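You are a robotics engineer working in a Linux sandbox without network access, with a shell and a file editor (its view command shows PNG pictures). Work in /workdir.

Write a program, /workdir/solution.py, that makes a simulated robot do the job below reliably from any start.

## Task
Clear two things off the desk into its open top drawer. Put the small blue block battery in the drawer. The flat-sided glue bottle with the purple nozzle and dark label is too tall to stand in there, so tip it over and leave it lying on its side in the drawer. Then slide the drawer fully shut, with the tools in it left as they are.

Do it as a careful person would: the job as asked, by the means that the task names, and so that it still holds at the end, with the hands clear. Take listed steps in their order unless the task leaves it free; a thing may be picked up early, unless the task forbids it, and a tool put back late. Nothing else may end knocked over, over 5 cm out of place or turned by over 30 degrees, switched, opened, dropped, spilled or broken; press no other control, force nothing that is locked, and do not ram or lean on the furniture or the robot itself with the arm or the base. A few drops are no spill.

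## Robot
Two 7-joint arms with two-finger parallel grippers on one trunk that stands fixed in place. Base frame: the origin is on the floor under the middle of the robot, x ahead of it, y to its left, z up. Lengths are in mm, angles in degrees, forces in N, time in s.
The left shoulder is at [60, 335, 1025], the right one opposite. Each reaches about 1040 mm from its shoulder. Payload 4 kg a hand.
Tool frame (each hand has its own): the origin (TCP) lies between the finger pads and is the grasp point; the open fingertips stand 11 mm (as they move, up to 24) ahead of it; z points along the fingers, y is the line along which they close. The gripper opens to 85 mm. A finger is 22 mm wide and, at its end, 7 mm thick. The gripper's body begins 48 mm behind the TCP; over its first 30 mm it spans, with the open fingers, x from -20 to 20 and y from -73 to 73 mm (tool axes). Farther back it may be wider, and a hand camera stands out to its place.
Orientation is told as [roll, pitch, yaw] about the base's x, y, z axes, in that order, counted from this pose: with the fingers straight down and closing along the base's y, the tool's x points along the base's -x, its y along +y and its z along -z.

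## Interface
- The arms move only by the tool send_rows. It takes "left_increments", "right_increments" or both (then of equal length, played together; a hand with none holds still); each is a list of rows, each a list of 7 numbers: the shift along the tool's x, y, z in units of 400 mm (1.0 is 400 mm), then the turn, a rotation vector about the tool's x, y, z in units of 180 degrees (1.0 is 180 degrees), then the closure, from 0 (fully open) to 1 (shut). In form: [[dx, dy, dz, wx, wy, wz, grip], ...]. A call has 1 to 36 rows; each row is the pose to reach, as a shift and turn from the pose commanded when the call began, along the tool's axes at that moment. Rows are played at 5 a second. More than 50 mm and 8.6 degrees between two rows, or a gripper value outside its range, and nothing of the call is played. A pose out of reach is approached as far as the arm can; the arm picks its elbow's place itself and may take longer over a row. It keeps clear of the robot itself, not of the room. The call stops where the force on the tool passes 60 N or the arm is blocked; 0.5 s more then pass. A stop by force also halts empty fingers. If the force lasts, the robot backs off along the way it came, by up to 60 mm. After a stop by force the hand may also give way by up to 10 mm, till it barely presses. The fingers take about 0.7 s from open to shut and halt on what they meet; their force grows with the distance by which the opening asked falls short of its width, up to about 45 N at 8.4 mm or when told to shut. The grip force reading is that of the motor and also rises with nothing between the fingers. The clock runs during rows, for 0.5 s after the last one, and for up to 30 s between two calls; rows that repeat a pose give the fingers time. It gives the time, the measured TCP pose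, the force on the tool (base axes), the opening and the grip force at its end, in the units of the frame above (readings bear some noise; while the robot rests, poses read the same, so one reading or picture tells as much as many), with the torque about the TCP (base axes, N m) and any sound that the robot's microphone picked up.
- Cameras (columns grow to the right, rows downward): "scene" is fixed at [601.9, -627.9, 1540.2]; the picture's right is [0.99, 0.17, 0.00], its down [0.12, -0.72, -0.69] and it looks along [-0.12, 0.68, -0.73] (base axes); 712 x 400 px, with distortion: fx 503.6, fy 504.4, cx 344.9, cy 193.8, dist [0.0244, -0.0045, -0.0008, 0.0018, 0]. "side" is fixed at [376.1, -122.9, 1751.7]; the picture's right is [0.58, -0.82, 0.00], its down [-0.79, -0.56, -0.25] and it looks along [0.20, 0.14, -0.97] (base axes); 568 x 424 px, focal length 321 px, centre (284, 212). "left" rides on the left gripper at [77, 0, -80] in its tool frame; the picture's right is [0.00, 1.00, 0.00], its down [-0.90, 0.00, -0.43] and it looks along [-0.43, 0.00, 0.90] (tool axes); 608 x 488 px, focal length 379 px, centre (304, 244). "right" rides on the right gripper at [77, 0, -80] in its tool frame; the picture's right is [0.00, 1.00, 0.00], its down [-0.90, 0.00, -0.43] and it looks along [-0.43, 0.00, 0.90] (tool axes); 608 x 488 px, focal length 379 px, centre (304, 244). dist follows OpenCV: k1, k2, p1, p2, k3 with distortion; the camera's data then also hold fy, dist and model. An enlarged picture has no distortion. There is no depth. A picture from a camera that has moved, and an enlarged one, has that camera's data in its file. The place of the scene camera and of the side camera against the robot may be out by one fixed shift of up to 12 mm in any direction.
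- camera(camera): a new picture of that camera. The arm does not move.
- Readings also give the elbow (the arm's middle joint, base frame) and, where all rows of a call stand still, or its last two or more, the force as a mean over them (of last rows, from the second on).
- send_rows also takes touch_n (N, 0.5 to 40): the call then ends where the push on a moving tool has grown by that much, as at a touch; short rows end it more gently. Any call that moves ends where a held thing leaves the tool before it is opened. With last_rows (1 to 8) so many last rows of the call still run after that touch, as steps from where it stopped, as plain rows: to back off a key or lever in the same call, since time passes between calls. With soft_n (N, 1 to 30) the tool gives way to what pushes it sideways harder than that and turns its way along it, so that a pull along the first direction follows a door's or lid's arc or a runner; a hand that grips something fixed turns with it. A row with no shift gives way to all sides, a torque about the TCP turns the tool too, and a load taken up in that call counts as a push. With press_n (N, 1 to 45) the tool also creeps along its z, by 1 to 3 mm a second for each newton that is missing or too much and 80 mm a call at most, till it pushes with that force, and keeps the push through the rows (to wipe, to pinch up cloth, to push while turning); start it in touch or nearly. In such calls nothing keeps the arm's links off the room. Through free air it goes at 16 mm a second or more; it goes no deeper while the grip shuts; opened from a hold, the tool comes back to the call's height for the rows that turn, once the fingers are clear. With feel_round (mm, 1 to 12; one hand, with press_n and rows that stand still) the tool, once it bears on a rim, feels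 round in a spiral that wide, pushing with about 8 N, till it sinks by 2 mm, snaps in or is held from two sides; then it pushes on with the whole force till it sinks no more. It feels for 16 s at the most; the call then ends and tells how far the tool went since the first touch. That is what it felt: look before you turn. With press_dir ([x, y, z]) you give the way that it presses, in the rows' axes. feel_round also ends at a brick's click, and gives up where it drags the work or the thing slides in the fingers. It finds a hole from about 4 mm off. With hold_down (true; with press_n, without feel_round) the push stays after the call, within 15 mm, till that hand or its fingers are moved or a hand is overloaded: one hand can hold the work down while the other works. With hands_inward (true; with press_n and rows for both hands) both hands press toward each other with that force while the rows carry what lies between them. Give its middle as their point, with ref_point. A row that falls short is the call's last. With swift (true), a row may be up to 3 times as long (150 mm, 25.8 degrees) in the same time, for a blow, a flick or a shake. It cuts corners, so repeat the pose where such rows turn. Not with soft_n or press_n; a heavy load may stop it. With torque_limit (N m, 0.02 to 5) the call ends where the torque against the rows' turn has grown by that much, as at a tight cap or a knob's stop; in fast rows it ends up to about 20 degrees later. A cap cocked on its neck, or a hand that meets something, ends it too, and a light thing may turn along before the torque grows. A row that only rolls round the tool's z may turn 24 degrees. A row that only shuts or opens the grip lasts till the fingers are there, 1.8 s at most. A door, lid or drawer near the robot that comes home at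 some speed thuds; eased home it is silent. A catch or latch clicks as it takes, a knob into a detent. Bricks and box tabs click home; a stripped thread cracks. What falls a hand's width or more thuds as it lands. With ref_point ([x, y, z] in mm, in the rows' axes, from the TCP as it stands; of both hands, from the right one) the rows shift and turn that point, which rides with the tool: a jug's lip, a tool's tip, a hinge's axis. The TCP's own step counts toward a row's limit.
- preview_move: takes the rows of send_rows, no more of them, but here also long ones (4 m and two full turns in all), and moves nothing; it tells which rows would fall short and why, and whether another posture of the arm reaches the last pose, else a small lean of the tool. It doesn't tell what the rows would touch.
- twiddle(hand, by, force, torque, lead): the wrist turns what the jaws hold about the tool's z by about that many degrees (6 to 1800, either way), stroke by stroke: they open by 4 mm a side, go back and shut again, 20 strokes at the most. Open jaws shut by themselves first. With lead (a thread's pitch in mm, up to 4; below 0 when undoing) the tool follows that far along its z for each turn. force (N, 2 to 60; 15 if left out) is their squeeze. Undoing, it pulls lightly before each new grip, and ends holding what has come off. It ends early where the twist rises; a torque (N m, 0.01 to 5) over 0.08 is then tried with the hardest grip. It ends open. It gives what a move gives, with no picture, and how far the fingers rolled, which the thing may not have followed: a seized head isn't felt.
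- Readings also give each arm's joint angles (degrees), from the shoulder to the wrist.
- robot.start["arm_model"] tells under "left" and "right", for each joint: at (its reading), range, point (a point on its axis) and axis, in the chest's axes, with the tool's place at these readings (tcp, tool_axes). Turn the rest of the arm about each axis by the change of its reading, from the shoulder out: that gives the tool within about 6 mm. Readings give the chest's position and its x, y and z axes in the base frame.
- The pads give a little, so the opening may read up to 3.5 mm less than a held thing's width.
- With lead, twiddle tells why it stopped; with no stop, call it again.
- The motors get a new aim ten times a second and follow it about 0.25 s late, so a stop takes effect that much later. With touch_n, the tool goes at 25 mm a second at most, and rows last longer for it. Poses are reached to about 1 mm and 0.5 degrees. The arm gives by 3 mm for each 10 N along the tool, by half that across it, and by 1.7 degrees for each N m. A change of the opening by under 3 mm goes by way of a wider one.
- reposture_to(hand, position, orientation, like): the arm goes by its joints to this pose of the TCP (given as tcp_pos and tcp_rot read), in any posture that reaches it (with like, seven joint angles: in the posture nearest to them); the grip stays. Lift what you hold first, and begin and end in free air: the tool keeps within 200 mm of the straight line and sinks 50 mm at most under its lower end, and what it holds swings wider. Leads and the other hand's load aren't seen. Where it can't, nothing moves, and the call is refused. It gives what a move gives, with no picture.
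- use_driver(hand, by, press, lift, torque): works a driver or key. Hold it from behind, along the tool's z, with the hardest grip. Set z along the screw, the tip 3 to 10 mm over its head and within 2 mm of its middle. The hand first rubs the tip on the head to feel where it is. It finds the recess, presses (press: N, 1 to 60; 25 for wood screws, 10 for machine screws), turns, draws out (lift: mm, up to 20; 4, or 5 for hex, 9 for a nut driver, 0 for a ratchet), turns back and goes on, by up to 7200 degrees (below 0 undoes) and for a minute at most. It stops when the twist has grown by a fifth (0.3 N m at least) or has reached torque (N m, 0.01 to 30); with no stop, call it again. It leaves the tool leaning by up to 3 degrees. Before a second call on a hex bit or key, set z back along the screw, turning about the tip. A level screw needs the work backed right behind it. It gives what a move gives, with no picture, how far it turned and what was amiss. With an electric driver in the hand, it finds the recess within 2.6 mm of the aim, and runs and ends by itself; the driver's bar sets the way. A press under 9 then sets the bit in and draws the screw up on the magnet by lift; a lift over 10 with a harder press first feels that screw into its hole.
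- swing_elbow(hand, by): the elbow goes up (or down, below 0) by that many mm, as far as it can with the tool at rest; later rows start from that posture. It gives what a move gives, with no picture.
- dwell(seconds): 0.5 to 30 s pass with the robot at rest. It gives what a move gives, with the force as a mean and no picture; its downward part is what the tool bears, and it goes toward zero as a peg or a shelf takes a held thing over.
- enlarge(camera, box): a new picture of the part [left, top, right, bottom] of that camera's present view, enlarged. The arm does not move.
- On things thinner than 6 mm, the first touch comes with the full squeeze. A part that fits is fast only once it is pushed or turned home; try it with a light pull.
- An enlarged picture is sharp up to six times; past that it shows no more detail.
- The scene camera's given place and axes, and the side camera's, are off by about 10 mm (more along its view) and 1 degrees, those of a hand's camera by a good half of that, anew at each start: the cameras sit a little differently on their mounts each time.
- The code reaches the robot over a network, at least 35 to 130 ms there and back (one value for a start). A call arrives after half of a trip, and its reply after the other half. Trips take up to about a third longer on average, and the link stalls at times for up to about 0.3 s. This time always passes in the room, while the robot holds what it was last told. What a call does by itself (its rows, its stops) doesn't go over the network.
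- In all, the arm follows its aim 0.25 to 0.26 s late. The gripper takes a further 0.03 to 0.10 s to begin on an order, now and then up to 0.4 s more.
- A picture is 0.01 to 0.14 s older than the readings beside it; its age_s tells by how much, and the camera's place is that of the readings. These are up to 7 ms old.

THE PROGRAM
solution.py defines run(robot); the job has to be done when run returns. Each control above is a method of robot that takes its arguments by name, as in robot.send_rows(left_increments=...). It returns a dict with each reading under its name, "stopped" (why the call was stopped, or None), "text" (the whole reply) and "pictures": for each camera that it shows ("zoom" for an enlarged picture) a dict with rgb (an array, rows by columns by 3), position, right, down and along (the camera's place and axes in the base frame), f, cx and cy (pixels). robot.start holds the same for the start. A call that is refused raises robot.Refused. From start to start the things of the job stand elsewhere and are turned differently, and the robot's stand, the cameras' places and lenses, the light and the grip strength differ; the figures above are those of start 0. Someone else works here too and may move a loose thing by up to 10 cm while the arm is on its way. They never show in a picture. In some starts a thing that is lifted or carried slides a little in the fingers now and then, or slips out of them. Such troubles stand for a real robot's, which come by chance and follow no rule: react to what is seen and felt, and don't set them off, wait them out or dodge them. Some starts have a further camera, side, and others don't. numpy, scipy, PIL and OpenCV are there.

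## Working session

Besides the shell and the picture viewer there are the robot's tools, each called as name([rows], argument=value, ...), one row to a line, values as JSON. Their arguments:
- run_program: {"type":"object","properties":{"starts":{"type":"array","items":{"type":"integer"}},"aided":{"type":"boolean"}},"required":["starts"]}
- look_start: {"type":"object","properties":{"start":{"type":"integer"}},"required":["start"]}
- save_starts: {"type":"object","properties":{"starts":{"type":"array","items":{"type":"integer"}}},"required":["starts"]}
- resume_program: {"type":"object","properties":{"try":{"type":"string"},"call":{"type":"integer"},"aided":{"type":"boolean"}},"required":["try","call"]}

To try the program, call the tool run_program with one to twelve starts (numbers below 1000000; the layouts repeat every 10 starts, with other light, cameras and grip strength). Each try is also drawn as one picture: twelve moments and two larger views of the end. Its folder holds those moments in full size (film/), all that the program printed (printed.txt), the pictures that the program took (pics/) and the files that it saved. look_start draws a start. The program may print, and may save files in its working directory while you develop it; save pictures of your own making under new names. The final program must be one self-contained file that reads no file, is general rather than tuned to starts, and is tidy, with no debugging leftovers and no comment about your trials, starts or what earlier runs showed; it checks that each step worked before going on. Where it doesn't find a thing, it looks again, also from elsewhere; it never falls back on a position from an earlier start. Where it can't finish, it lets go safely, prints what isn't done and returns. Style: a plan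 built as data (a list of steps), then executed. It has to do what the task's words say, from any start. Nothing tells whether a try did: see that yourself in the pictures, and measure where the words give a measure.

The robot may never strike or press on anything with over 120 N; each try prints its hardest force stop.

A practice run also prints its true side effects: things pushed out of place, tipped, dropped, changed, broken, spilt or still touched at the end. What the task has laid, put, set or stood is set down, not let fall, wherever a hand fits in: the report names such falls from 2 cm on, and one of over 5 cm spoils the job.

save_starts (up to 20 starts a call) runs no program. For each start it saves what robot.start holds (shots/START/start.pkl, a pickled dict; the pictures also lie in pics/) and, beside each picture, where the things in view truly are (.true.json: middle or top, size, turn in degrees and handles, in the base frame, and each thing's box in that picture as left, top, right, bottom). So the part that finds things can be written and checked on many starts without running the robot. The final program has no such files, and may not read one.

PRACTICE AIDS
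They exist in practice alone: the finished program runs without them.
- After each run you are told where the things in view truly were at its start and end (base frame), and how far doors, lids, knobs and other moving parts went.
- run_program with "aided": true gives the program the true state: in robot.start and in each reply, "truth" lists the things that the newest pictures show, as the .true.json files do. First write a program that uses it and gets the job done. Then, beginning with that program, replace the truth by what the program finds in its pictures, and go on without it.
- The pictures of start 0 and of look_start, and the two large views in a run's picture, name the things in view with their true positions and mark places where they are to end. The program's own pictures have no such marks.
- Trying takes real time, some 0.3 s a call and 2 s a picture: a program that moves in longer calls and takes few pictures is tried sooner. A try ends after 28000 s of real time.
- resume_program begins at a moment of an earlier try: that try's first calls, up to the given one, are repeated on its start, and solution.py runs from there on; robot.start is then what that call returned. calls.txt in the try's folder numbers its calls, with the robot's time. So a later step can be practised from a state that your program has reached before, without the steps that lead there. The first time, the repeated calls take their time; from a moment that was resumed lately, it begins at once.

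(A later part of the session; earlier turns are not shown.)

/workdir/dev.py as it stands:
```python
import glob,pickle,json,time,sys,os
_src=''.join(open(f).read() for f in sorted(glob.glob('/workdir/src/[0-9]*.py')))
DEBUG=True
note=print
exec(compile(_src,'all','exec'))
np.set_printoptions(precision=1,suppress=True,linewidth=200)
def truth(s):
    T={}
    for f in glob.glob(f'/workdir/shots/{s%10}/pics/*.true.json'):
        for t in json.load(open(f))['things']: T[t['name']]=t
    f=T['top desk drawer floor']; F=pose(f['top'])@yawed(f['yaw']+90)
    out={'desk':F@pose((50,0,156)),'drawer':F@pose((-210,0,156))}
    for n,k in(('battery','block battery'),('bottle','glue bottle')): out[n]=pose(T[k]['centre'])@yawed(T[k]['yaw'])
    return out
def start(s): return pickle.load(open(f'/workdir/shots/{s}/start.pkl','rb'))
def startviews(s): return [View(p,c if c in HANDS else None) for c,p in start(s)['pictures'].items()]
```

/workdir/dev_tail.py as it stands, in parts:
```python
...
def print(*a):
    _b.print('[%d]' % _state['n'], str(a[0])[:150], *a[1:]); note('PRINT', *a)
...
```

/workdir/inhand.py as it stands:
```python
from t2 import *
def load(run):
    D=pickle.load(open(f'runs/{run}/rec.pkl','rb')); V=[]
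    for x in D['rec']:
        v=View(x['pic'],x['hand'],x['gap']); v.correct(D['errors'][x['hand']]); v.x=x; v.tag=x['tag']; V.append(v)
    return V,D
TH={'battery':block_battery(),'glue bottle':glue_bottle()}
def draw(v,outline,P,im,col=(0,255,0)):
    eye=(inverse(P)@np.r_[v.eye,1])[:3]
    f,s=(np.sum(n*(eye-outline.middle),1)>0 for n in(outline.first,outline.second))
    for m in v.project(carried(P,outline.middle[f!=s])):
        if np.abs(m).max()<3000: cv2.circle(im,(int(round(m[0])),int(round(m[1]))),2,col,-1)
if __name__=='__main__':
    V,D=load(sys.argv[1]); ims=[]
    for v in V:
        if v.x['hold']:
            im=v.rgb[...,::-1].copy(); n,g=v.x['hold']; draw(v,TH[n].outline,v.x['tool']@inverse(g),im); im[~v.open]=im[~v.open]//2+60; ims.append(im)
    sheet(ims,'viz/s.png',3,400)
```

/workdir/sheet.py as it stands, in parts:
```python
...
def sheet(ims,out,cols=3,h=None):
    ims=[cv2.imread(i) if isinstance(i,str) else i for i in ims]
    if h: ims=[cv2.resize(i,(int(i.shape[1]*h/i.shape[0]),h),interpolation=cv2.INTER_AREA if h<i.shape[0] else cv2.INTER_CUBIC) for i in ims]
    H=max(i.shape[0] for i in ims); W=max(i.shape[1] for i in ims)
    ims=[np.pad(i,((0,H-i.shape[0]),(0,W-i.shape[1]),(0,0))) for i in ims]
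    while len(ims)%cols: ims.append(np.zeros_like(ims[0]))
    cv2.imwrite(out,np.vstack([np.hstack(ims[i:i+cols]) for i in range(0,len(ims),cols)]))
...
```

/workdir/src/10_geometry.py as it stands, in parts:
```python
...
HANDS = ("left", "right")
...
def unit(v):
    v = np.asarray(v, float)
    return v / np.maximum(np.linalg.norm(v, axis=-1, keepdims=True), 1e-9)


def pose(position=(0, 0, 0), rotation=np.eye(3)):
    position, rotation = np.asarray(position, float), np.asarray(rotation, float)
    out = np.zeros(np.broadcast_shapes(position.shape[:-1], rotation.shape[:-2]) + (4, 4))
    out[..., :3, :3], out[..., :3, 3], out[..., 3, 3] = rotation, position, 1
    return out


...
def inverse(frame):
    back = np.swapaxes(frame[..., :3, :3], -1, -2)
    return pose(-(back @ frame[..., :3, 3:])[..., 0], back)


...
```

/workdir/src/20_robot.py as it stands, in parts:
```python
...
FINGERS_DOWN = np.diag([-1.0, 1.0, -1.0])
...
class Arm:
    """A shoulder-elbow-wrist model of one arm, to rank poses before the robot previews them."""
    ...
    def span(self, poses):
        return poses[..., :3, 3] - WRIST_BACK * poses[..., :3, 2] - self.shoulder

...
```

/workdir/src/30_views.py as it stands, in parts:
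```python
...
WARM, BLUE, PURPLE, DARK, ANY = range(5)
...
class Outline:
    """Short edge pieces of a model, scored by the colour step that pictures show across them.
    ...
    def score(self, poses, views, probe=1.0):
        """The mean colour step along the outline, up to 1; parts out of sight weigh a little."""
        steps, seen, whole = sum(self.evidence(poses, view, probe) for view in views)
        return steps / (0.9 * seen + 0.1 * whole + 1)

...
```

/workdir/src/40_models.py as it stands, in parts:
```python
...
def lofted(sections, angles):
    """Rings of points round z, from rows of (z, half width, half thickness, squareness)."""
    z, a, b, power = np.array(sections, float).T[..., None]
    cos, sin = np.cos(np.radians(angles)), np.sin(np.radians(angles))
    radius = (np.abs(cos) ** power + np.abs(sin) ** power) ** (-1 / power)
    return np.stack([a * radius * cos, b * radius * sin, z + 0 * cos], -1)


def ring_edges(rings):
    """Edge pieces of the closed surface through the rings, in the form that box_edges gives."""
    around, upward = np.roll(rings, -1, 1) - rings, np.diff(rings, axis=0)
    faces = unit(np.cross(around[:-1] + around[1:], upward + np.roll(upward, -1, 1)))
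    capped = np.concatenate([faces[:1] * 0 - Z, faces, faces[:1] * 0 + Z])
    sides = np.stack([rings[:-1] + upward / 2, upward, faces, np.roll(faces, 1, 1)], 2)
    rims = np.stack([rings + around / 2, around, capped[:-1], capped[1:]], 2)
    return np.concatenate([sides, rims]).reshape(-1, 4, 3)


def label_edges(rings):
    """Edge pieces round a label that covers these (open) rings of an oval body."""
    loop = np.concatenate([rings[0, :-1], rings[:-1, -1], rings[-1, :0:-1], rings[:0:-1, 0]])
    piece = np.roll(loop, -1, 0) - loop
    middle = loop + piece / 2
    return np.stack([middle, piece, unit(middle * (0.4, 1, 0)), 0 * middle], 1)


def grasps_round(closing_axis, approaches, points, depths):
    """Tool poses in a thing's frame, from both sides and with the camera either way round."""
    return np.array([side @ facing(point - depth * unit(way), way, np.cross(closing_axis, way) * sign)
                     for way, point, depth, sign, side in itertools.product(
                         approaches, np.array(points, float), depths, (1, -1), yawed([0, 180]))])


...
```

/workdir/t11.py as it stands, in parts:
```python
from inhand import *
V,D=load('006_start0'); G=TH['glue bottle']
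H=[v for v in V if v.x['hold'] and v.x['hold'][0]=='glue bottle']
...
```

```bash
cd /workdir; for s in 1 2 3; do echo == $s; cut -c1-230 runs/007_start$s/log.txt; done; tail -24 runs/007_start1/replies.txt | cut -c1-700
```

```text
== 1
[32]    survey [0.4 0.5] 0.67 [ 689.9 -120.   750.4] [ 431.  -119.2  750.4]
[32]    found battery 0.51 [864.1 203.7 772.9]
[32]    found glue bottle 0.59 [784.3 187.7 810.4]
[32]    stroke left 299->372 [ 29.   0. -23.] [ 0.  0. -1.] [-1.  0.  0.]
[40]    force [ 3.1 -0.4 -0.2] None
[40]    now 369.6 None [3.4, 0.3, 0.7]
[60]    drawer 0.74 1.1767115123097938
[60]    plan right cost 40.8 tried 1 w 66.0 grasp [ 0.  4. -1.] [-0.  -0.9 -0.4] cam 0.9 goal [100. 150.  60.] [0. 0. 1.] tilt 68->68 room 39.9 60.0 slack 105 165 turn 3
[64]    confirm glue bottle sure 0.57 [1.7 0.1]
[66]    confirm glue bottle sure 0.64 [2.4 0.1]
[68]    refined [784.3 187.7 810.4] [782.3 187.5 810.4] [2.  0.8]
[70]    gap 65.2 14.0 [0.1, 0.2, 1.4]
[72]    in hand sure 0.40 [-0.  -1.8 -4.1 -2.2  0.   0. ] 65.2
[74]    in hand sure 0.48 [-0.  -1.9 -5.  -0.6 -0.   0. ] 65.2
[76]    set down stopped in row 8 (right hand): the force on the tool changed by as much as was asked; the commanded pose now lies on the row's line, as far along as the tool got [0.7 0.8 1.2] [1.0, 0.4, -0.4]
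[86]    rests [790.3  30.6 810.4] [0.9 1.7]
[86]    plan left cost 21.2 tried 1 w 26.0 grasp [ 0.  6. 10.] [-0.  -0.5 -0.9] cam 0.5 goal [-225.  -42. -134.] [0. 0. 1.] tilt 30->30 room 60.0 15.7 slack 63 117 turn 134
[92]    confirm battery sure 0.74 [1.4 2. ]
[94]    confirm battery sure 0.71 [0.8 2.3]
[96]    confirm battery sure 0.88 [0.7 1.7]
[96]    refined [864.1 203.7 772.9] [864.1 204.4 772.9] [0.7 1.8]
[98]    gap 26.3 21.2 [0.4, 0.1, 0.4]
[100]    in hand sure 0.58 [-0.  -1.1 -0.9  0.1  0.  -0. ] 26.3
[102]    in hand sure 0.56 [-0.   3.9 -3.4 11.4 -0.  -0. ] 26.3
[104]    in hand sure 0.55 [-0.   4.2 -3.6 11.3 -0.  -0. ] 26.3
[106]    set down stopped in row 8 (left hand): the force on the tool changed by as much as was asked; the commanded pose now lies on the row's line, as far along as the tool got [ 0.5 -0.1  0.1] [0.4, -0.6, -0.1]
[116]    rests [ 465.3 -161.7  616.9] [  0.5 179.5]
[116]    plan right cost 33.7 tried 1 w 66.0 grasp [ 0.  4. -1.] [-0.  -1.  -0.3] cam 1.0 goal [ -95.   98. -135.] [ 0.1 -1.   0. ] tilt 75->15 room 60.0 8.0 slack 162 133 turn 149
[125]    confirm glue bottle sure 0.55 [0.8 0.9]
[127]    confirm glue bottle sure 0.65 [1.1 0.1]
[129]    refined [790.3  30.6 810.4] [789.6  30.4 810.4] [0.8 1. ]
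[131]    gap 65.2 14.3 [-0.9, 0.0, -0.1]
[133]    in hand sure 0.35 [ 0.  -1.6 -2.6 -0.8  0.  -0. ] 65.2
[135]    in hand sure 0.43 [-0.  -4.2 -4.7 -3.1  0.  -0. ] 65.2
[137]    in hand sure 0.39 [-0.  -4.4 -4.5 -5.   0.  -0. ] 65.2
[139]    set down stopped in row 8 (right hand): the force on the tool changed by as much as was asked; the commanded pose now lies on the row's line, as far along as the tool got [-0.2  0.2  0.3] [-0.5, 0.1, -1.2]
[149]    rests [595.3 -20.8 615.4] [  0.9 180. ]
[149]    stroke left 371->49 [-25.   0. -38.] [ 0.7  0.  -0.7] [0.7 0.  0.7]
[162]    force [-3.   0.8 -0.2] None
[162]    now 51.9 None [-2.7, 1.4, -0.9]
[164]    stroke left 52->0 [ -26.    0. -138.] [ 0.9  0.  -0.5] [-0.5  0.  -0.9]
[167] REFUSED reposture_to the robot refused reposture_to: it found no way there; nothing moved
[167] PRINT slide the drawer shut: the robot refused reposture_to: it found no way there; nothing moved
[167]    stroke left 52->0 [ -26.    0. -138.] [ 0.9  0.  -0.5] [-0.5  0.  -0.9]
[169] REFUSED reposture_to the robot refused reposture_to: it found no way there; nothing moved
[169] PRINT slide the drawer shut: the robot refused reposture_to: it found no way there; nothing moved
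[169] PRINT Not done: slide the drawer shut; take the hands clear
[169] cpu 57 t 349.2
== 2
[29]    survey [0.2 0.3] 0.63 [ 689.7 -119.6  750.3] [ 431.1 -119.4  750.3]
[29]    found battery 0.56 [895.3 195.4 772.8]
[29]    found glue bottle 0.57 [874.2 283.6 810.3]
[29]    stroke left 299->372 [ 29.   0. -23.] [ 0.  0. -1.] [-1.  0.  0.]
[37]    force [3.5 1.5 0.3] None
[37]    now 369.0 None [3.3, 1.3, -0.6]
[54]    drawer 0.71 2.023765679403425
[54]    plan left cost 42.9 tried 1 w 42.0 grasp [-10.   0.  21.] [ 0.9  0.  -0.5] cam 0.9 goal [100. 475.  60.] [0. 0. 1.] tilt 60->60 room 38.5 60.0 slack 146 176 turn 15
[60]    confirm glue bottle sure 0.50 [0.5 3.1]
[62]    confirm glue bottle sure 0.65 [0.5 1.7]
[64]    confirm glue bottle sure 0.60 [1.3 2.2]
[64]    refined [874.2 283.6 810.3] [874.9 283.5 810.3] [0.8 2. ]
[66]    gap 41.1 17.4 [0.0, 0.3, 0.4]
[68]    in hand sure 0.57 [-0.7 -0.  -1.2 -0.   0.9  0. ] 41.1
[70]    in hand sure 0.62 [ 3.4 -0.  -2.1  0.  -1.5 -0. ] 41.1
[72]    set down stopped in row 9 (left hand): the force on the tool changed by as much as was asked; the commanded pose now lies on the row's line, as far along as the tool got [ 0.5  0.4 -0.4] [0.3, 0.6, -0.5]
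[82]    rests [790.  356.1 810.3] [0.8 0.6]
[82]    plan left cost 29.3 tried 1 w 17.5 grasp [-13.   0.  13.] [ 0.7  0.  -0.7] cam 0.7 goal [-125. -132. -133.] [0. 0. 1.] tilt 45->45 room 15.1 13.2 slack 120 152 turn 48
[86]    confirm battery sure 0.64 [0.2 0. ]
[88]    confirm battery sure 0.57 [0.2 0.2]
[90]    confirm battery sure 0.61 [0.5 0.3]
[90]    refined [895.3 195.4 772.8] [895.6 195.5 772.8] [0.4 0.2]
[92]    gap 17.9 23.7 [0.1, 0.3, 0.4]
[94]    in hand sure 0.59 [-0.2  0.  -3.1  0.   5.2 -0. ] 17.9
[96]    in hand sure 0.64 [ 0.2  0.  -3.   0.   4.1 -0. ] 17.9
[98]    in hand sure 0.64 [ 0.5  0.  -2.2  0.   4.1  0. ] 17.9
[100]    set down stopped in row 9 (left hand): the force on the tool changed by as much as was asked; the commanded pose now lies on the row's line, as far along as the tool got [ 0.  -1.2 -0.5] [1.1, 0.4, 1.1]
[111]    rests [ 564.3 -252.9  616.8] [  1.5 179.9]
[111]    plan left cost 34.1 tried 1 w 66.0 grasp [ 0.  4. -1.] [-0.  -1.  -0.1] cam 1.0 goal [ -95.   98. -135.] [ 0.1 -1.   0. ] tilt 82->8 room 60.0 8.0 slack 123 57 turn 95
[117]    confirm glue bottle sure 0.62 [0.7 1.1]
[119]    confirm glue bottle sure 0.70 [0.4 0.8]
[121]    refined [790.  356.1 810.3] [790.2 356.3 810.3] [0.3 0.2]
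[123]    gap 65.0 16.9 [0.1, 0.7, 0.0]
[125]    in hand sure 0.46 [-0.  -1.3 -2.9  1.2 -0.   0. ] 65.0
[127]    in hand sure 0.47 [ 0.   0.8 -2.2  4.2 -0.   0. ] 65.0
[129]    in hand sure 0.47 [ 0.   1.8 -1.8  6.1 -0.  -0. ] 65.0
[131]    set down stopped in row 8 (left hand): the force on the tool changed by as much as was asked; the commanded pose now lies on the row's line, as far along as the tool got [-0.1 -0.5 -0.7] [-0.5, -0.5, -2.3]
[141]    rests [595.1 -20.1 615.3] [1.4 0.1]
[141]    stroke left 371->49 [-25.   0. -38.] [ 0.7  0.  -0.7] [0.7 0.  0.7]
[149]    force [-3.3 -0.5  2. ] None
[149]    now 53.0 None [-3.7, -0.4, 1.2]
[151]    stroke left 53->0 [ -26.    0. -138.] [ 0.9  0.  -0.5] [-0.5  0.  -0.9]
[163]    force [-3.5  0.1 -0.2] None
[164]    now -0.3 stopped in row 17 (left hand): the force on the tool changed by as much as was asked; the commanded pose now lies on the row's line, as far along as the tool got [0.2, -0.4, 0.5]
[169] PRINT Done.
[169] cpu 58 t 336.9
== 3
[32]    survey [0.2 0.4] 0.63 [ 689.  -119.9  751. ] [ 429.9 -118.8  751. ]
[32]    found battery 0.53 [903.5 221.  773.5]
[32]    found glue bottle 0.56 [776.1 129.1 811. ]
[32]    stroke left 299->372 [ 29.   0. -23.] [ 0.  0. -1.] [-1.  0.  0.]
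[40]    force [2.8 1.2 0.1] None
[40]    now 371.8 None [2.3, 1.4, -0.5]
[60]    drawer 0.7 2.309820874272475
[60]    plan left cost 26.7 tried 13 w 26.0 grasp [ 0. 10. 16.] [-0.  -0.5 -0.9] cam 0.5 goal [-238.  -32. -134.] [0. 0. 1.] tilt 30->30 room 27.3 16.0 slack 44 137 turn 122
[66]    confirm battery sure 0.66 [1.1 0. ]
[68]    confirm battery sure 0.69 [0.6 0.3]
[70]    confirm battery sure 0.84 [1.3 0.1]
[70]    refined [903.5 221.  773.5] [904.5 220.9 773.5] [1.1 0.5]
[72]    gap 26.3 35.5 [0.1, -0.1, 0.3]
[74]    in hand sure 0.60 [ 0.  -0.1  1.1  2.9 -0.  -0. ] 26.3
[76]    in hand sure 0.62 [ 0.   1.4 -2.1  6.3  0.  -0. ] 26.3
[78]    in hand sure 0.59 [-0.   1.  -1.8  5.4  0.   0. ] 26.3
[80]    set down stopped in row 5 (left hand): the force on the tool changed by as much as was asked; the commanded pose now lies on the row's line, as far along as the tool got [0.6 0.7 4.1] [0.2, 0.4, 0.7]
[90]    rests [ 450.3 -150.   617.5] [  1.  178.9]
[90]    plan right cost 30.1 tried 1 w 66.0 grasp [ 0.  3. 12.] [-0.  -0.9 -0.5] cam 0.9 goal [ -82.   90. -135.] [-0.3 -0.9  0. ] tilt 60->30 room 60.0 8.8 slack 140 171 turn 162
[99]    confirm glue bottle sure 0.54 [2.5 0.6]
[101]    confirm glue bottle sure 0.66 [1.8 0.1]
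[103]    confirm glue bottle sure 0.60 [1.5 0.7]
[103]    refined [776.1 129.1 811. ] [775.  130.1 811. ] [1.5 0.6]
[105]    gap 65.5 25.3 [0.1, 0.2, 0.0]
[107]    in hand sure 0.50 [-0.  -5.4 -1.4 -3.3  0.  -0. ] 65.5
[109]    in hand sure 0.50 [-0.   2.9  1.  -8.6  0.  -0. ] 64.8
[111]    in hand sure 0.40 [ 0.   0.6 -0.8 -7.9  0.   0. ] 64.8
[113]    set down stopped in row 7 (right hand): the force on the tool changed by as much as was asked; the commanded pose now lies on the row's line, as far along as the tool got [ 0.8 -0.3  0.3] [0.5, 0.4, -2.2]
[123]    rests [612.4 -21.5 616. ] [9.5 0.3]
[123]    stroke left 374->50 [-25.   0. -38.] [ 0.7  0.  -0.7] [0.7 0.  0.7]
[136]    force [-2.9  1.1  0.2] None
[136]    now 51.4 None [-2.9, 1.0, 0.4]
[138]    stroke left 51->0 [ -26.    0. -138.] [ 0.9  0.  -0.5] [-0.5  0.  -0.9]
[148]    force [-3.5  0.7  0.3] None
[149]    now -1.3 stopped in row 17 (left hand): the force on the tool changed by as much as was asked; the commanded pose now lies on the row's line, as far along as the tool got [-2.1, 0.9, 0.1]
[154] PRINT Done.
[154] cpu 48 t 353.9
[158] send_rows move<follow<slide<shut {'left_increments': 13} 
    t: 319.4 | left_tcp_pos: [263.3, -118.8, 769.4] | left_tcp_rot: [-0.3, 44.9, 179.5] | left_wrist_force: [0.3, 0.0, -0.6] | left_torque: [0.01, -0.03, -0.04] | left_finger_gap: 0.0 | left_finger_force: 19.4 | left_joint angles: [69.2, 59.6, -35.2, 105.3, -94.6, -75.3, 22.0] | left_elbow: [195.2, -7.4, 1240.3] | right_tcp_pos: [378.9, -478.7, 1101.0] | right_tcp_rot: [0.1, 0.2, -49.8] | right_wrist_force: [0.5, 0.5, -0.2] | right_torque: [0.03, -0.04, -0.02] | right_finger_gap: 85.0 | right_finger_force: 0.1 | right_joint angles: [34.8, 40.0, 113.4, 92.2, -37.2, 103.3, -154.9] | right_elbow: [293.8, -185.5, 1344.6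] | left joints allow a turn about the tool's z of: [150.0, -200.0] | chest p
[159] send_rows move<follow<slide<shut {'left_increments': 8, 'touch_n': 8} 
    t: 323.4 | left_tcp_pos: [321.1, -117.8, 711.6] | left_tcp_rot: [0.5, 45.0, -179.9] | left_wrist_force: [-0.3, 0.0, -0.4] | left_torque: [0.05, 0.03, -0.04] | left_finger_gap: 0.0 | left_finger_force: 19.2 | left_joint angles: [65.0, 65.7, -29.6, 103.9, -85.5, -69.6, 19.7] | left_elbow: [225.9, -15.0, 1203.8] | right_tcp_pos: [378.9, -478.7, 1101.0] | right_tcp_rot: [0.1, 0.2, -49.8] | right_wrist_force: [0.4, -0.1, -0.4] | right_torque: [0.0, 0.05, 0.0] | right_finger_gap: 85.0 | right_finger_force: 0.1 | right_joint angles: [34.8, 40.0, 113.4, 92.2, -37.3, 103.3, -154.9] | right_elbow: [293.8, -185.5, 1344.6] | left joints allow a turn about the tool's z of: [150.0, -210.0] | chest pos
[160] send_rows move<slide<shut<run {'left_increments': 7, 'touch_n': 20} 
    t: 325.4 | left_tcp_pos: [334.0, -119.2, 712.1] | left_tcp_rot: [-0.3, 44.9, -180.0] | left_wrist_force: [-0.5, 0.7, 0.0] | left_torque: [0.0, 0.02, 0.03] | left_finger_gap: 0.0 | left_finger_force: 19.3 | left_joint angles: [63.9, 65.7, -29.1, 102.6, -85.9, -69.1, 21.9] | left_elbow: [234.1, -10.3, 1202.4] | right_tcp_pos: [378.9, -478.7, 1101.0] | right_tcp_rot: [0.1, 0.2, -49.8] | right_wrist_force: [0.7, -0.3, 0.4] | right_torque: [0.03, -0.05, -0.02] | right_finger_gap: 85.0 | right_finger_force: 0.1 | right_joint angles: [34.8, 40.0, 113.4, 92.2, -37.3, 103.3, -154.9] | right_elbow: [293.8, -185.5, 1344.6] | left joints allow a turn about the tool's z of: [150.0, -200.0] | chest po
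[161] send_rows move<slide<shut<run {'left_increments': 24, 'touch_n': 20} 
    t: 339.0 | left_tcp_pos: [653.1, -121.1, 712.3] | left_tcp_rot: [0.1, 45.0, 179.5] | left_wrist_force: [-4.3, 0.9, 0.9] | left_torque: [0.0, 0.07, 0.06] | left_finger_gap: 0.0 | left_finger_force: 13.5 | left_joint angles: [38.7, 71.3, -22.7, 73.1, -81.5, -47.5, 59.3] | left_elbow: [376.1, 84.8, 1164.4] | right_tcp_pos: [378.8, -478.7, 1101.0] | right_tcp_rot: [0.1, 0.2, -49.8] | right_wrist_force: [0.6, 0.0, 0.0] | right_torque: [0.0, 0.03, 0.02] | right_finger_gap: 85.0 | right_finger_force: 0.1 | right_joint angles: [34.8, 40.0, 113.4, 92.2, -37.2, 103.3, -154.9] | right_elbow: [293.8, -185.5, 1344.6] | left joints allow a turn about the tool's z of: [110.0, -240.0] | chest position: 
[162] dwell rest<slide<shut<run {'seconds': 0.5} 
    t: 340.1 | left_tcp_pos: [653.2, -121.1, 712.3] | left_tcp_rot: [0.2, 45.0, 179.5] | left_wrist_force: [-2.7, 1.4, -0.9] | left_mean force: [-3.02, 0.77, -0.24] | left_torque: [0.05, 0.05, 0.03] | left_finger_gap: 0.0 | left_finger_force: 19.1 | left_joint angles: [38.7, 71.3, -22.7, 73.1, -81.4, -47.5, 59.2] | left_elbow: [376.1, 84.8, 1164.4] | right_tcp_pos: [378.8, -478.7, 1101.0] | right_tcp_rot: [0.1, 0.2, -49.8] | right_wrist_force: [0.4, -0.2, 0.0] | right_mean force: [0.09, -0.16, 0.17] | right_torque: [-0.02, 0.01, -0.04] | right_finger_gap: 85.0 | right_finger_force: 0.0 | right_joint angles: [34.8, 40.0, 113.4, 92.2, -37.2, 103.3, -154.9] | right_elbow: [293.8, -185.5, 1344.6
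[163] send_rows move<follow<slide<shut {'left_increments': 5} 
    t: 341.6 | left_tcp_pos: [642.4, -120.9, 714.5] | left_tcp_rot: [0.2, 45.2, 179.6] | left_wrist_force: [1.1, 1.0, -0.1] | left_torque: [0.03, -0.04, 0.0] | left_finger_gap: 0.0 | left_finger_force: 18.5 | left_joint angles: [39.4, 70.5, -22.5, 75.2, -80.7, -48.1, 57.0] | left_elbow: [368.6, 83.1, 1165.9] | right_tcp_pos: [378.9, -478.7, 1101.0] | right_tcp_rot: [0.1, 0.2, -49.8] | right_wrist_force: [-1.2, 0.2, 0.7] | right_torque: [0.01, 0.02, -0.03] | right_finger_gap: 85.0 | right_finger_force: 0.1 | right_joint angles: [34.8, 40.0, 113.4, 92.2, -37.3, 103.3, -154.9] | right_elbow: [293.8, -185.5, 1344.6] | left joints allow a turn about the tool's z of: [110.0, -240.0] | chest positi
[164] send_rows move<follow<slide<shut {'left_increments': 6} 
    t: 343.4 | left_tcp_pos: [581.8, -120.6, 768.5] | left_tcp_rot: [-0.2, 45.0, 179.2] | left_wrist_force: [0.2, 0.5, 0.8] | left_torque: [0.01, 0.04, -0.01] | left_finger_gap: 0.0 | left_finger_force: 19.2 | left_joint angles: [42.1, 62.0, -24.4, 85.4, -83.8, -52.4, 53.8] | left_elbow: [339.4, 86.2, 1225.0] | right_tcp_pos: [378.9, -478.7, 1101.0] | right_tcp_rot: [0.1, 0.2, -49.8] | right_wrist_force: [0.1, 0.5, 0.0] | right_torque: [0.02, -0.02, 0.01] | right_finger_gap: 85.0 | right_finger_force: 0.1 | right_joint angles: [34.8, 39.9, 113.4, 92.2, -37.2, 103.3, -154.9] | right_elbow: [293.8, -185.5, 1344.6] | left joints allow a turn about the tool's z of: [120.0, -230.0] | chest positi
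[165] send_rows move<follow<travel<slide {'left_increments': 13} 
    t: 346.9 | left_tcp_pos: [581.5, -121.1, 1039.6] | left_tcp_rot: [-0.2, 45.0, 179.2] | left_wrist_force: [-0.4, -0.9, 0.6] | left_torque: [0.0, -0.02, -0.02] | left_finger_gap: 0.0 | left_finger_force: 19.6 | left_joint angles: [37.0, 40.8, -36.3, 73.3, -108.7, -66.2, 90.1] | left_elbow: [281.5, 174.8, 1345.2] | right_tcp_pos: [378.9, -478.7, 1101.0] | right_tcp_rot: [0.1, 0.2, -49.8] | right_wrist_force: [0.3, -0.8, -0.3] | right_torque: [0.02, 0.02, -0.01] | right_finger_gap: 85.0 | right_finger_force: 0.1 | right_joint angles: [34.8, 40.0, 113.4, 92.2, -37.3, 103.3, -154.9] | right_elbow: [293.8, -185.5, 1344.6] | left joints allow a turn about the tool's z of: [80.0, -300.0] | chest 
[166] preview_move can_follow<travel<slide<shut {'left_increments': 6} 
    left hand would fall short: row 2, 3, 4, 5, 6 (row 2: joint 7 at its end (1 is at the shoulder); short by 2.0 mm and 25.0 degrees; another posture of the arm reaches the last pose)
[167] send_rows move<travel<slide<shut {'left_increments': 5} 
    t: 348.1 | left_tcp_pos: [582.1, -120.1, 1072.2] | left_tcp_rot: [-0.2, 44.9, 179.2] | left_wrist_force: [0.2, -0.2, 0.0] | left_torque: [-0.03, 0.02, -0.04] | left_finger_gap: 0.0 | left_finger_force: 19.5 | left_joint angles: [36.7, 39.4, -37.5, 69.6, -110.8, -68.9, 94.7] | left_elbow: [275.9, 177.8, 1353.1] | left hand out of reach, approached as far as the arm can: row 2 (row 2: the arm would meet the other arm; short by 5.0 mm and 0.0 degrees) | right_tcp_pos: [378.9, -478.7, 1101.0] | right_tcp_rot: [0.1, 0.2, -49.8] | right_wrist_force: [-0.5, -0.1, 0.3] | right_torque: [0.0, 0.03, 0.02] | right_finger_gap: 85.0 | right_finger_force: 0.0 | right_joint angles: [34.8, 40.0, 113.4, 9
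[168] preview_move can_follow<travel<slide<shut {'left_increments': 6} 
    left hand would fall short: row 1, 2, 3, 4, 5, 6 (row 1: the arm would meet the other arm; short by 11.0 mm and 58.0 degrees; another posture of the arm reaches the last pose)
[169] send_rows move<travel<slide<shut {'left_increments': 4} 
    t: 349.2 | left_tcp_pos: [582.1, -120.1, 1072.2] | left_tcp_rot: [-0.2, 45.0, 179.2] | left_wrist_force: [1.0, -1.2, -0.2] | left_torque: [-0.03, -0.02, 0.02] | left_finger_gap: 0.0 | left_finger_force: 19.1 | left_joint angles: [36.7, 39.4, -37.4, 69.7, -110.8, -68.9, 94.6] | left_elbow: [275.8, 177.0, 1352.9] | left hand out of reach, approached as far as the arm can: row 1 (row 1: the arm would meet the other arm; short by 11.0 mm and 0.0 degrees) | right_tcp_pos: [378.9, -478.7, 1101.0] | right_tcp_rot: [0.1, 0.2, -49.8] | right_wrist_force: [1.1, -0.8, 0.0] | right_torque: [0.0, -0.01, 0.0] | right_finger_gap: 85.0 | right_finger_force: 0.1 | right_joint angles: [34.8, 40.0, 113.4, 
```

View /workdir/runs/007_start1/film.png

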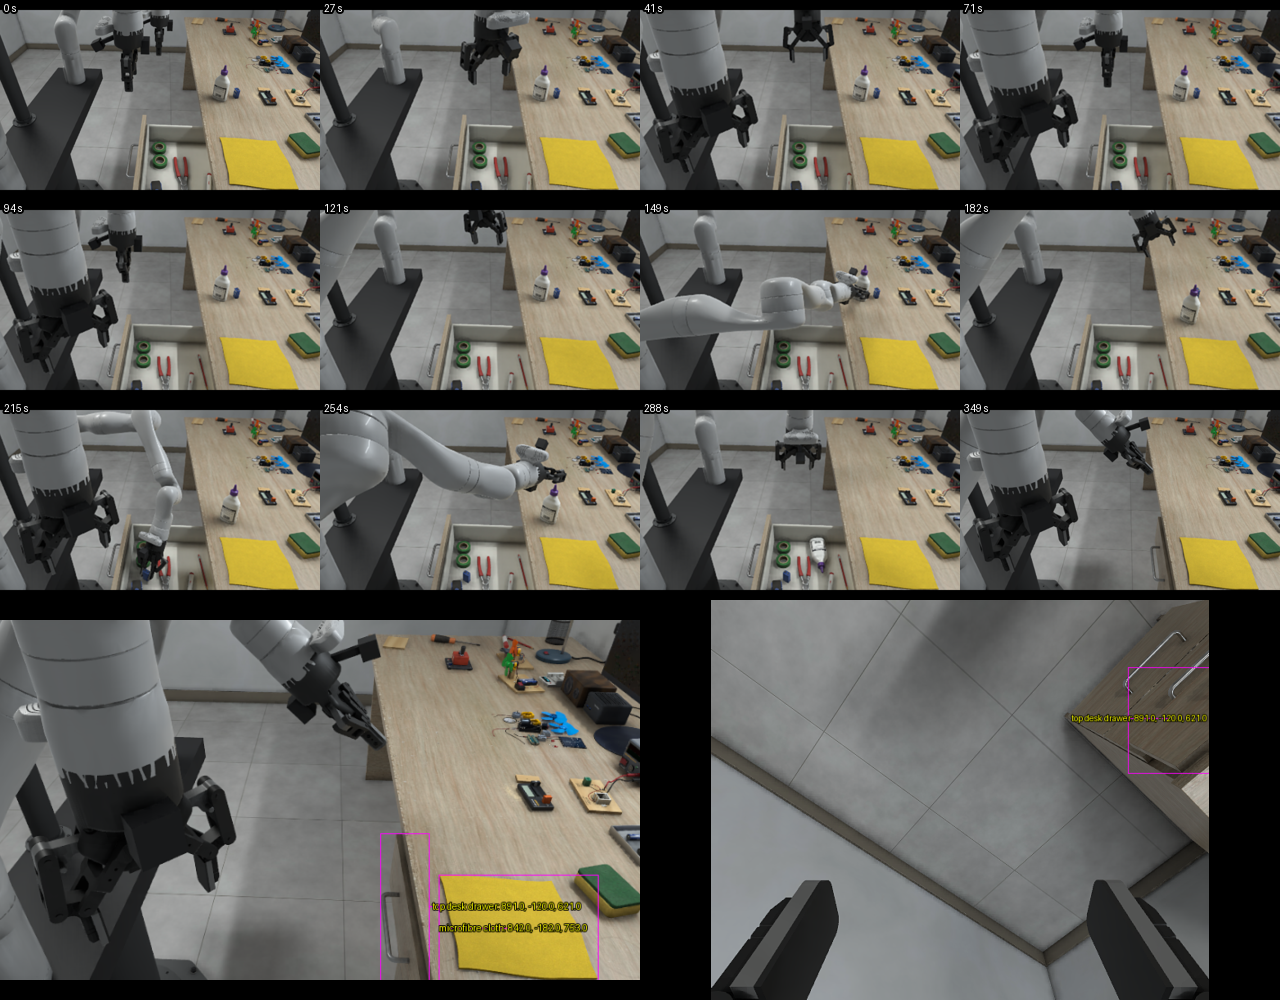

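```bash
cd /workdir && cat > elbows.py <<'EOF'
from dev import *
import re
arms={h:Arm(h,start(0)) for h in HANDS}
def parse(line):
    d={}
    for p in line.strip().split(' | '):
        m=re.match(r'([a-z_ ]+): (\[.*\]|[-0-9.]+)$',p)
        if m: d[m[1]]=np.array(json.loads(m[2]))
    return d
def tool(d,h): return pose(d[h+'_tcp_pos'],Rotation.from_euler('xyz',d[h+'_tcp_rot'],degrees=True).as_matrix()@FINGERS_DOWN)
def swivel(h,T,e):
    a=arms[h]; line=unit(a.span(T)); left=unit(np.cross(Z,line)); up=np.cross(line,left); v=e-a.shoulder
    return np.degrees(np.arctan2(v@left*a.side,v@up))
if __name__=='__main__':
  for run in sys.argv[1:]:
    L=open(f'runs/{run}/replies.txt').read().split('\n')
    for h in HANDS:
        out=[];last=None
        for a,b in zip(L[::2],L[1::2]):
            d=parse(b)
            if h+'_elbow' not in d: continue
            s=swivel(h,tool(d,h),d[h+'_elbow'])
            if last is None or abs(s-last)>12 or ('reposture' in a and h in a): out.append('%s%s%.0f(z%.0f)'%(a.split()[0],'R' if 'reposture' in a else '',s,d[h+'_elbow'][2])); last=s
        print(run,h,' '.join(out))
EOF
python elbows.py 007_start1 007_start2 007_start3; python - <<'EOF'
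import os; os.chdir('/workdir'); import sys; sys.path.insert(0,'.')
from inhand import *
ims=[]
for run in ('006_start0','007_start1','007_start2','007_start3'):
    V,D=load(run)
    for v in V:
        if v.x['hold'] and v.x['hold'][0]!='battery':
            im=v.rgb[...,::-1].copy(); n,g=v.x['hold']; draw(v,TH[n].outline,v.x['tool']@inverse(g),im); cv2.putText(im,run[-1]+' %d'%v.x.get('n',0),(5,30),0,1,(0,0,255),2); ims.append(im)
print(len(ims)); sheet(ims,'viz/s.png',5,260)
EOF
```

```text
007_start1 left [1]22(z1405) [3]5(z1444) [28]-17(z1326) [31]-1(z1373) [34]12(z1318) [45]-2(z1444) [90]-32(z1293) [101]29(z1236) [115]-16(z1432) [118]-1(z1443) [154]R26(z1399)
007_start1 right [1]17(z1429) [8]82(z1278) [12]R1(z1410) [17]-37(z1410) [48]R50(z1351) [53]37(z1355) [65]56(z1127) [81]38(z1318) [85]23(z1342) [88]7(z1445) [121]R46(z1306) [134]-24(z1262) [148]-117(z1121) [151]-66(z1345)
007_start2 left [2]0(z1445) [19]-16(z1370) [31]-3(z1326) [58]-79(z1179) [81]-50(z1326) [103]-36(z1361) [105]-15(z1439) [126]-43(z1178) [140]6(z1443) [143]-9(z1407) [152]5(z1367) [155]R2(z1384)
007_start2 right [2]37(z1380) [11]20(z1371) [44]38(z1372) [50]23(z1361) [107]39(z1397) [113]15(z1439)
007_start3 left [1]22(z1400) [3]3(z1445) [25]-24(z1335) [31]-3(z1373) [64]-36(z1278) [75]-4(z1343) [128]R26(z1399) [142]12(z1359)
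007_start3 right [1]18(z1424) [8]82(z1277) [12]R1(z1412) [17]-37(z1412) [48]R50(z1351) [53]37(z1357) [95]R52(z1306) [100]65(z1142) [108]82(z1087) [118]69(z1279) [122]41(z1366) [125]10(z1442)
18
```

View /workdir/viz/s.png

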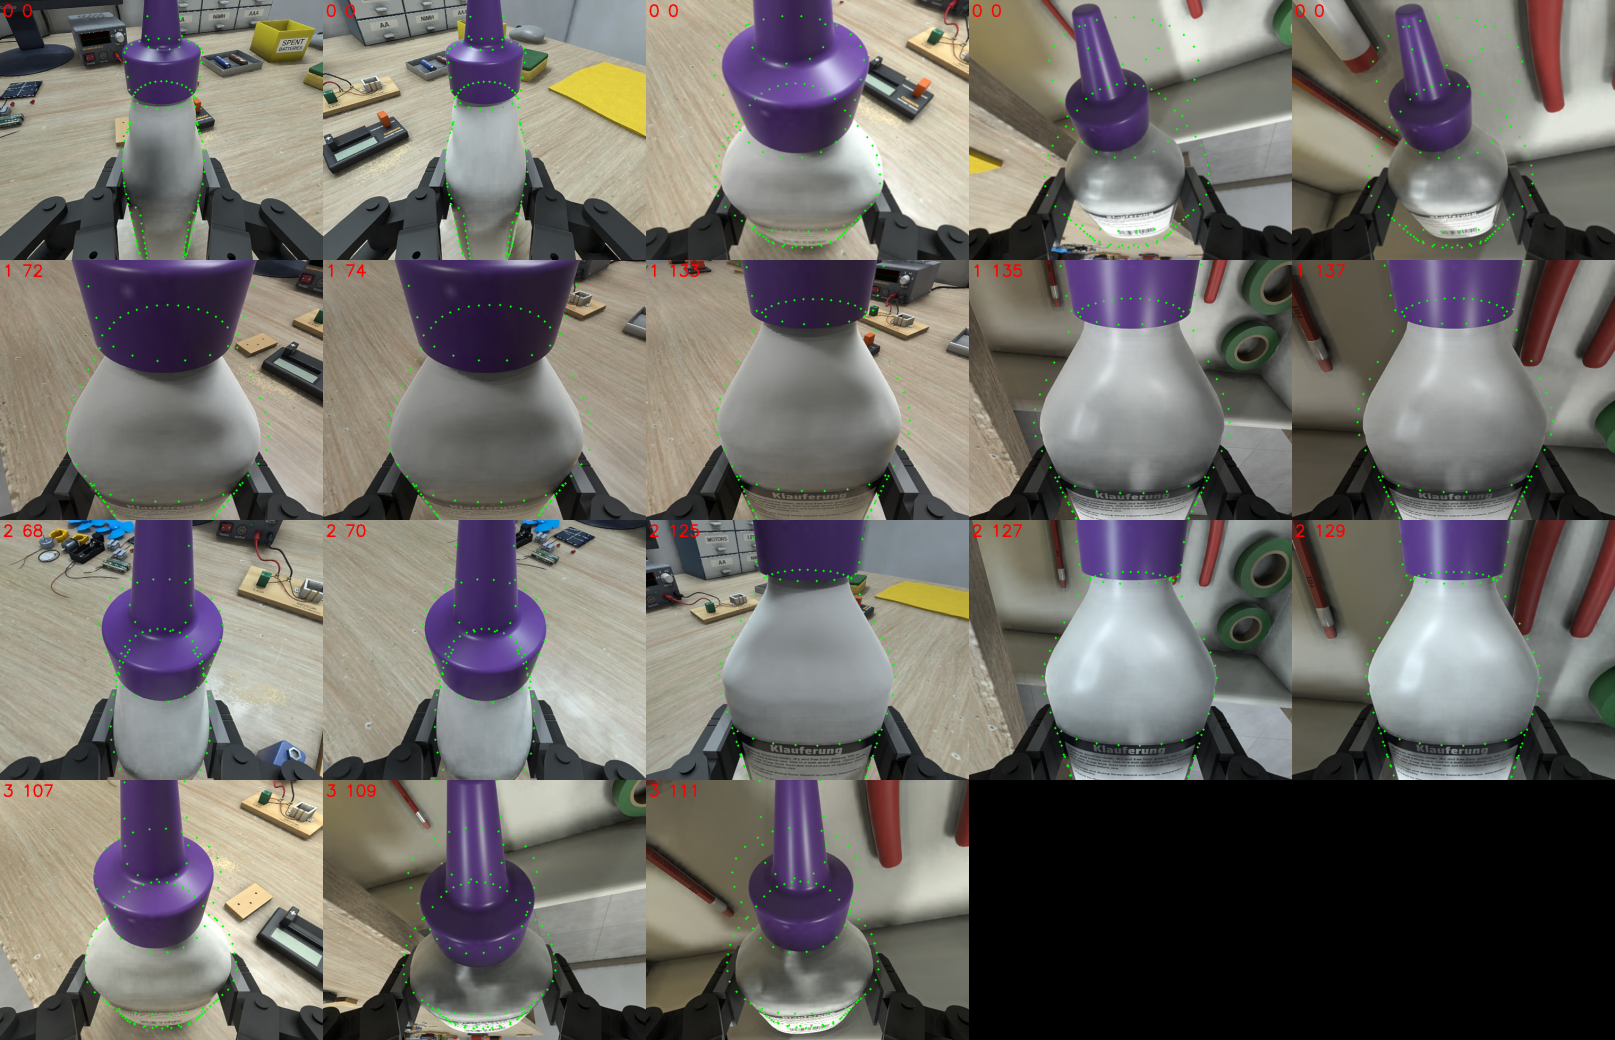

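```bash
cd /workdir && python - <<'EOF'
import re
p='src/40_models.py'; s=open(p).read()
old=s[s.index('def label_edges'):s.index('def grasps_round')]
new='''def marking_edges(line):
    """Edge pieces along a line on an oval body; what it marks lies to its left."""
    piece = np.diff(line, axis=0)
    middle = line[:-1] + piece / 2
    return np.stack([middle, piece, unit(middle * (0.4, 1, 0)), 0 * middle], 1)


def label_edges(rings):
    """Edge pieces round a label that covers these (open) rings."""
    return marking_edges(np.concatenate([rings[0, :-1], rings[:-1, -1], rings[-1, :0:-1], rings[::-1, 0]]))


'''
s=s.replace(old,new)
s=s.replace('''def ring_edges(rings):
    """Edge pieces of the closed surface through the rings, in the form that box_edges gives."""''','''def ring_edges(rings, rims=slice(None)):
    """Edge pieces of the surface through the rings, in the form that box_edges gives."""''')
s=s.replace('''    rims = np.stack([rings + around / 2, around, capped[:-1], capped[1:]], 2)
    return np.concatenate([sides, rims]).reshape(-1, 4, 3)''','''    rounds = np.stack([rings + around / 2, around, capped[:-1], capped[1:]], 2)
    return np.concatenate([sides, rounds[rims]]).reshape(-1, 4, 3)''')
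open(p,'w').write(s)
EOF
cat > t12.py <<'EOF'
from inhand import *
def make(q):
    def oval(heights): return [(z, 33, 21, 2.7) for z in heights]
    body = lofted([(-60, 30.5, 18.5, 2.7), *oval(np.linspace(-56, q['sh'], 10)), (42, q['a42'], 20.2, 2.6),
                   (50, q['a50'], 17.3, 2.4), (60, q['a60'], 15, 2.2), (69, q['a69'], 13, 2)], range(0, 360, 12))
    cap = lofted([(z, q['r'], q['r'], 2) for z in np.linspace(q['c0'],q['c1'],4)], range(0, 360, 12))
    nozzle = lofted([(91 + 6 * k, q['n0'] + (q['n1']-q['n0'])/4 * k, q['n0'] + (q['n1']-q['n0'])/4 * k, 2) for k in range(5)], range(0, 360, 24))
    front = lofted(oval(np.linspace(-45, q['f1'], 10)), np.linspace(207.5, 332.5, 11))
    back = lofted(oval(np.linspace(-42, q['b1'], 8)), np.linspace(36.5, 143.5, 9))
    return Outline((ring_edges(body,slice(-1)), ANY), (ring_edges(cap,slice(1,None)), PURPLE), (marking_edges(np.vstack([cap[0],cap[0,:1]])),PURPLE), (ring_edges(nozzle,slice(1,None)), PURPLE),
                      (label_edges(front), DARK), (label_edges(back), DARK))
Q=dict(sh=35,a42=30.8,a50=26,a60=19.3,a69=13.5,r=14.5,c0=72,c1=88.5,n0=7,n1=3.4,f1=28,b1=17)
if __name__=='__main__':
    near=[]
    for run in ('006_start0','007_start1','007_start2','007_start3'):
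        V,D=load(run)
        for a,v in zip(V,V[1:]):
            if v.x['hold'] and v.x['hold'][0]!='battery' and not a.x['hold']:
                near.append((v.x['tool']@inverse(v.x['hold'][1]),v))
            if a.tag=='confirm' and v.x['hold'] and v.x['hold'][0]!='battery': near.append((v.x['poses'][1],a))
    print(len(near))
    def sc(q):
        o=make(q); return np.mean([o.score(P[None],[v],0.7)[0] for P,v in near])
    print(sc(Q))
    for it in range(2):
        for k in Q:
            ds=np.arange(-3,3.1,0.5); r=[sc({**Q,k:Q[k]+d}) for d in ds]; Q[k]+=ds[np.argmax(r)]
            if it: print(k,Q[k],np.round(100*np.array(r)))
    print(Q,sc(Q))
EOF
python t12.py
```

```text
14
0.4329332190175487
sh 30.0 [48. 48. 48. 48. 48. 48. 48. 48. 48. 48. 48. 48. 48.]
a42 30.3 [46. 46. 46. 46. 47. 48. 48. 48. 48. 47. 46. 46. 45.]
a50 24.0 [45. 45. 46. 46. 47. 48. 48. 48. 48. 48. 48. 47. 47.]
a60 16.8 [46. 47. 47. 47. 47. 48. 48. 48. 48. 48. 48. 47. 47.]
a69 12.5 [47. 47. 48. 48. 48. 48. 48. 48. 48. 48. 48. 48. 48.]
r 14.0 [41. 42. 43. 44. 46. 48. 48. 48. 46. 43. 42. 41. 40.]
c0 72.0 [46. 46. 46. 46. 47. 48. 48. 48. 48. 47. 47. 47. 46.]
c1 88.0 [45. 46. 46. 47. 48. 48. 48. 48. 48. 48. 47. 47. 47.]
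n0 6.5 [47. 47. 47. 48. 48. 48. 48. 48. 48. 48. 48. 47. 47.]
n1 3.4 [47. 47. 47. 48. 48. 48. 48. 48. 48. 48. 47. 47. 47.]
f1 31.0 [48. 48. 48. 48. 48. 48. 48. 48. 48. 48. 48. 48. 48.]
b1 17.0 [40. 41. 41. 43. 46. 48. 48. 48. 48. 46. 45. 45. 44.]
{'sh': np.float64(30.0), 'a42': np.float64(30.3), 'a50': np.float64(24.0), 'a60': np.float64(16.8), 'a69': np.float64(12.5), 'r': np.float64(14.0), 'c0': np.float64(72.0), 'c1': np.float64(88.0), 'n0': np.float64(6.5), 'n1': np.float64(3.4), 'f1': np.float64(31.0), 'b1': np.float64(17.0)} 0.4828196010496994
```

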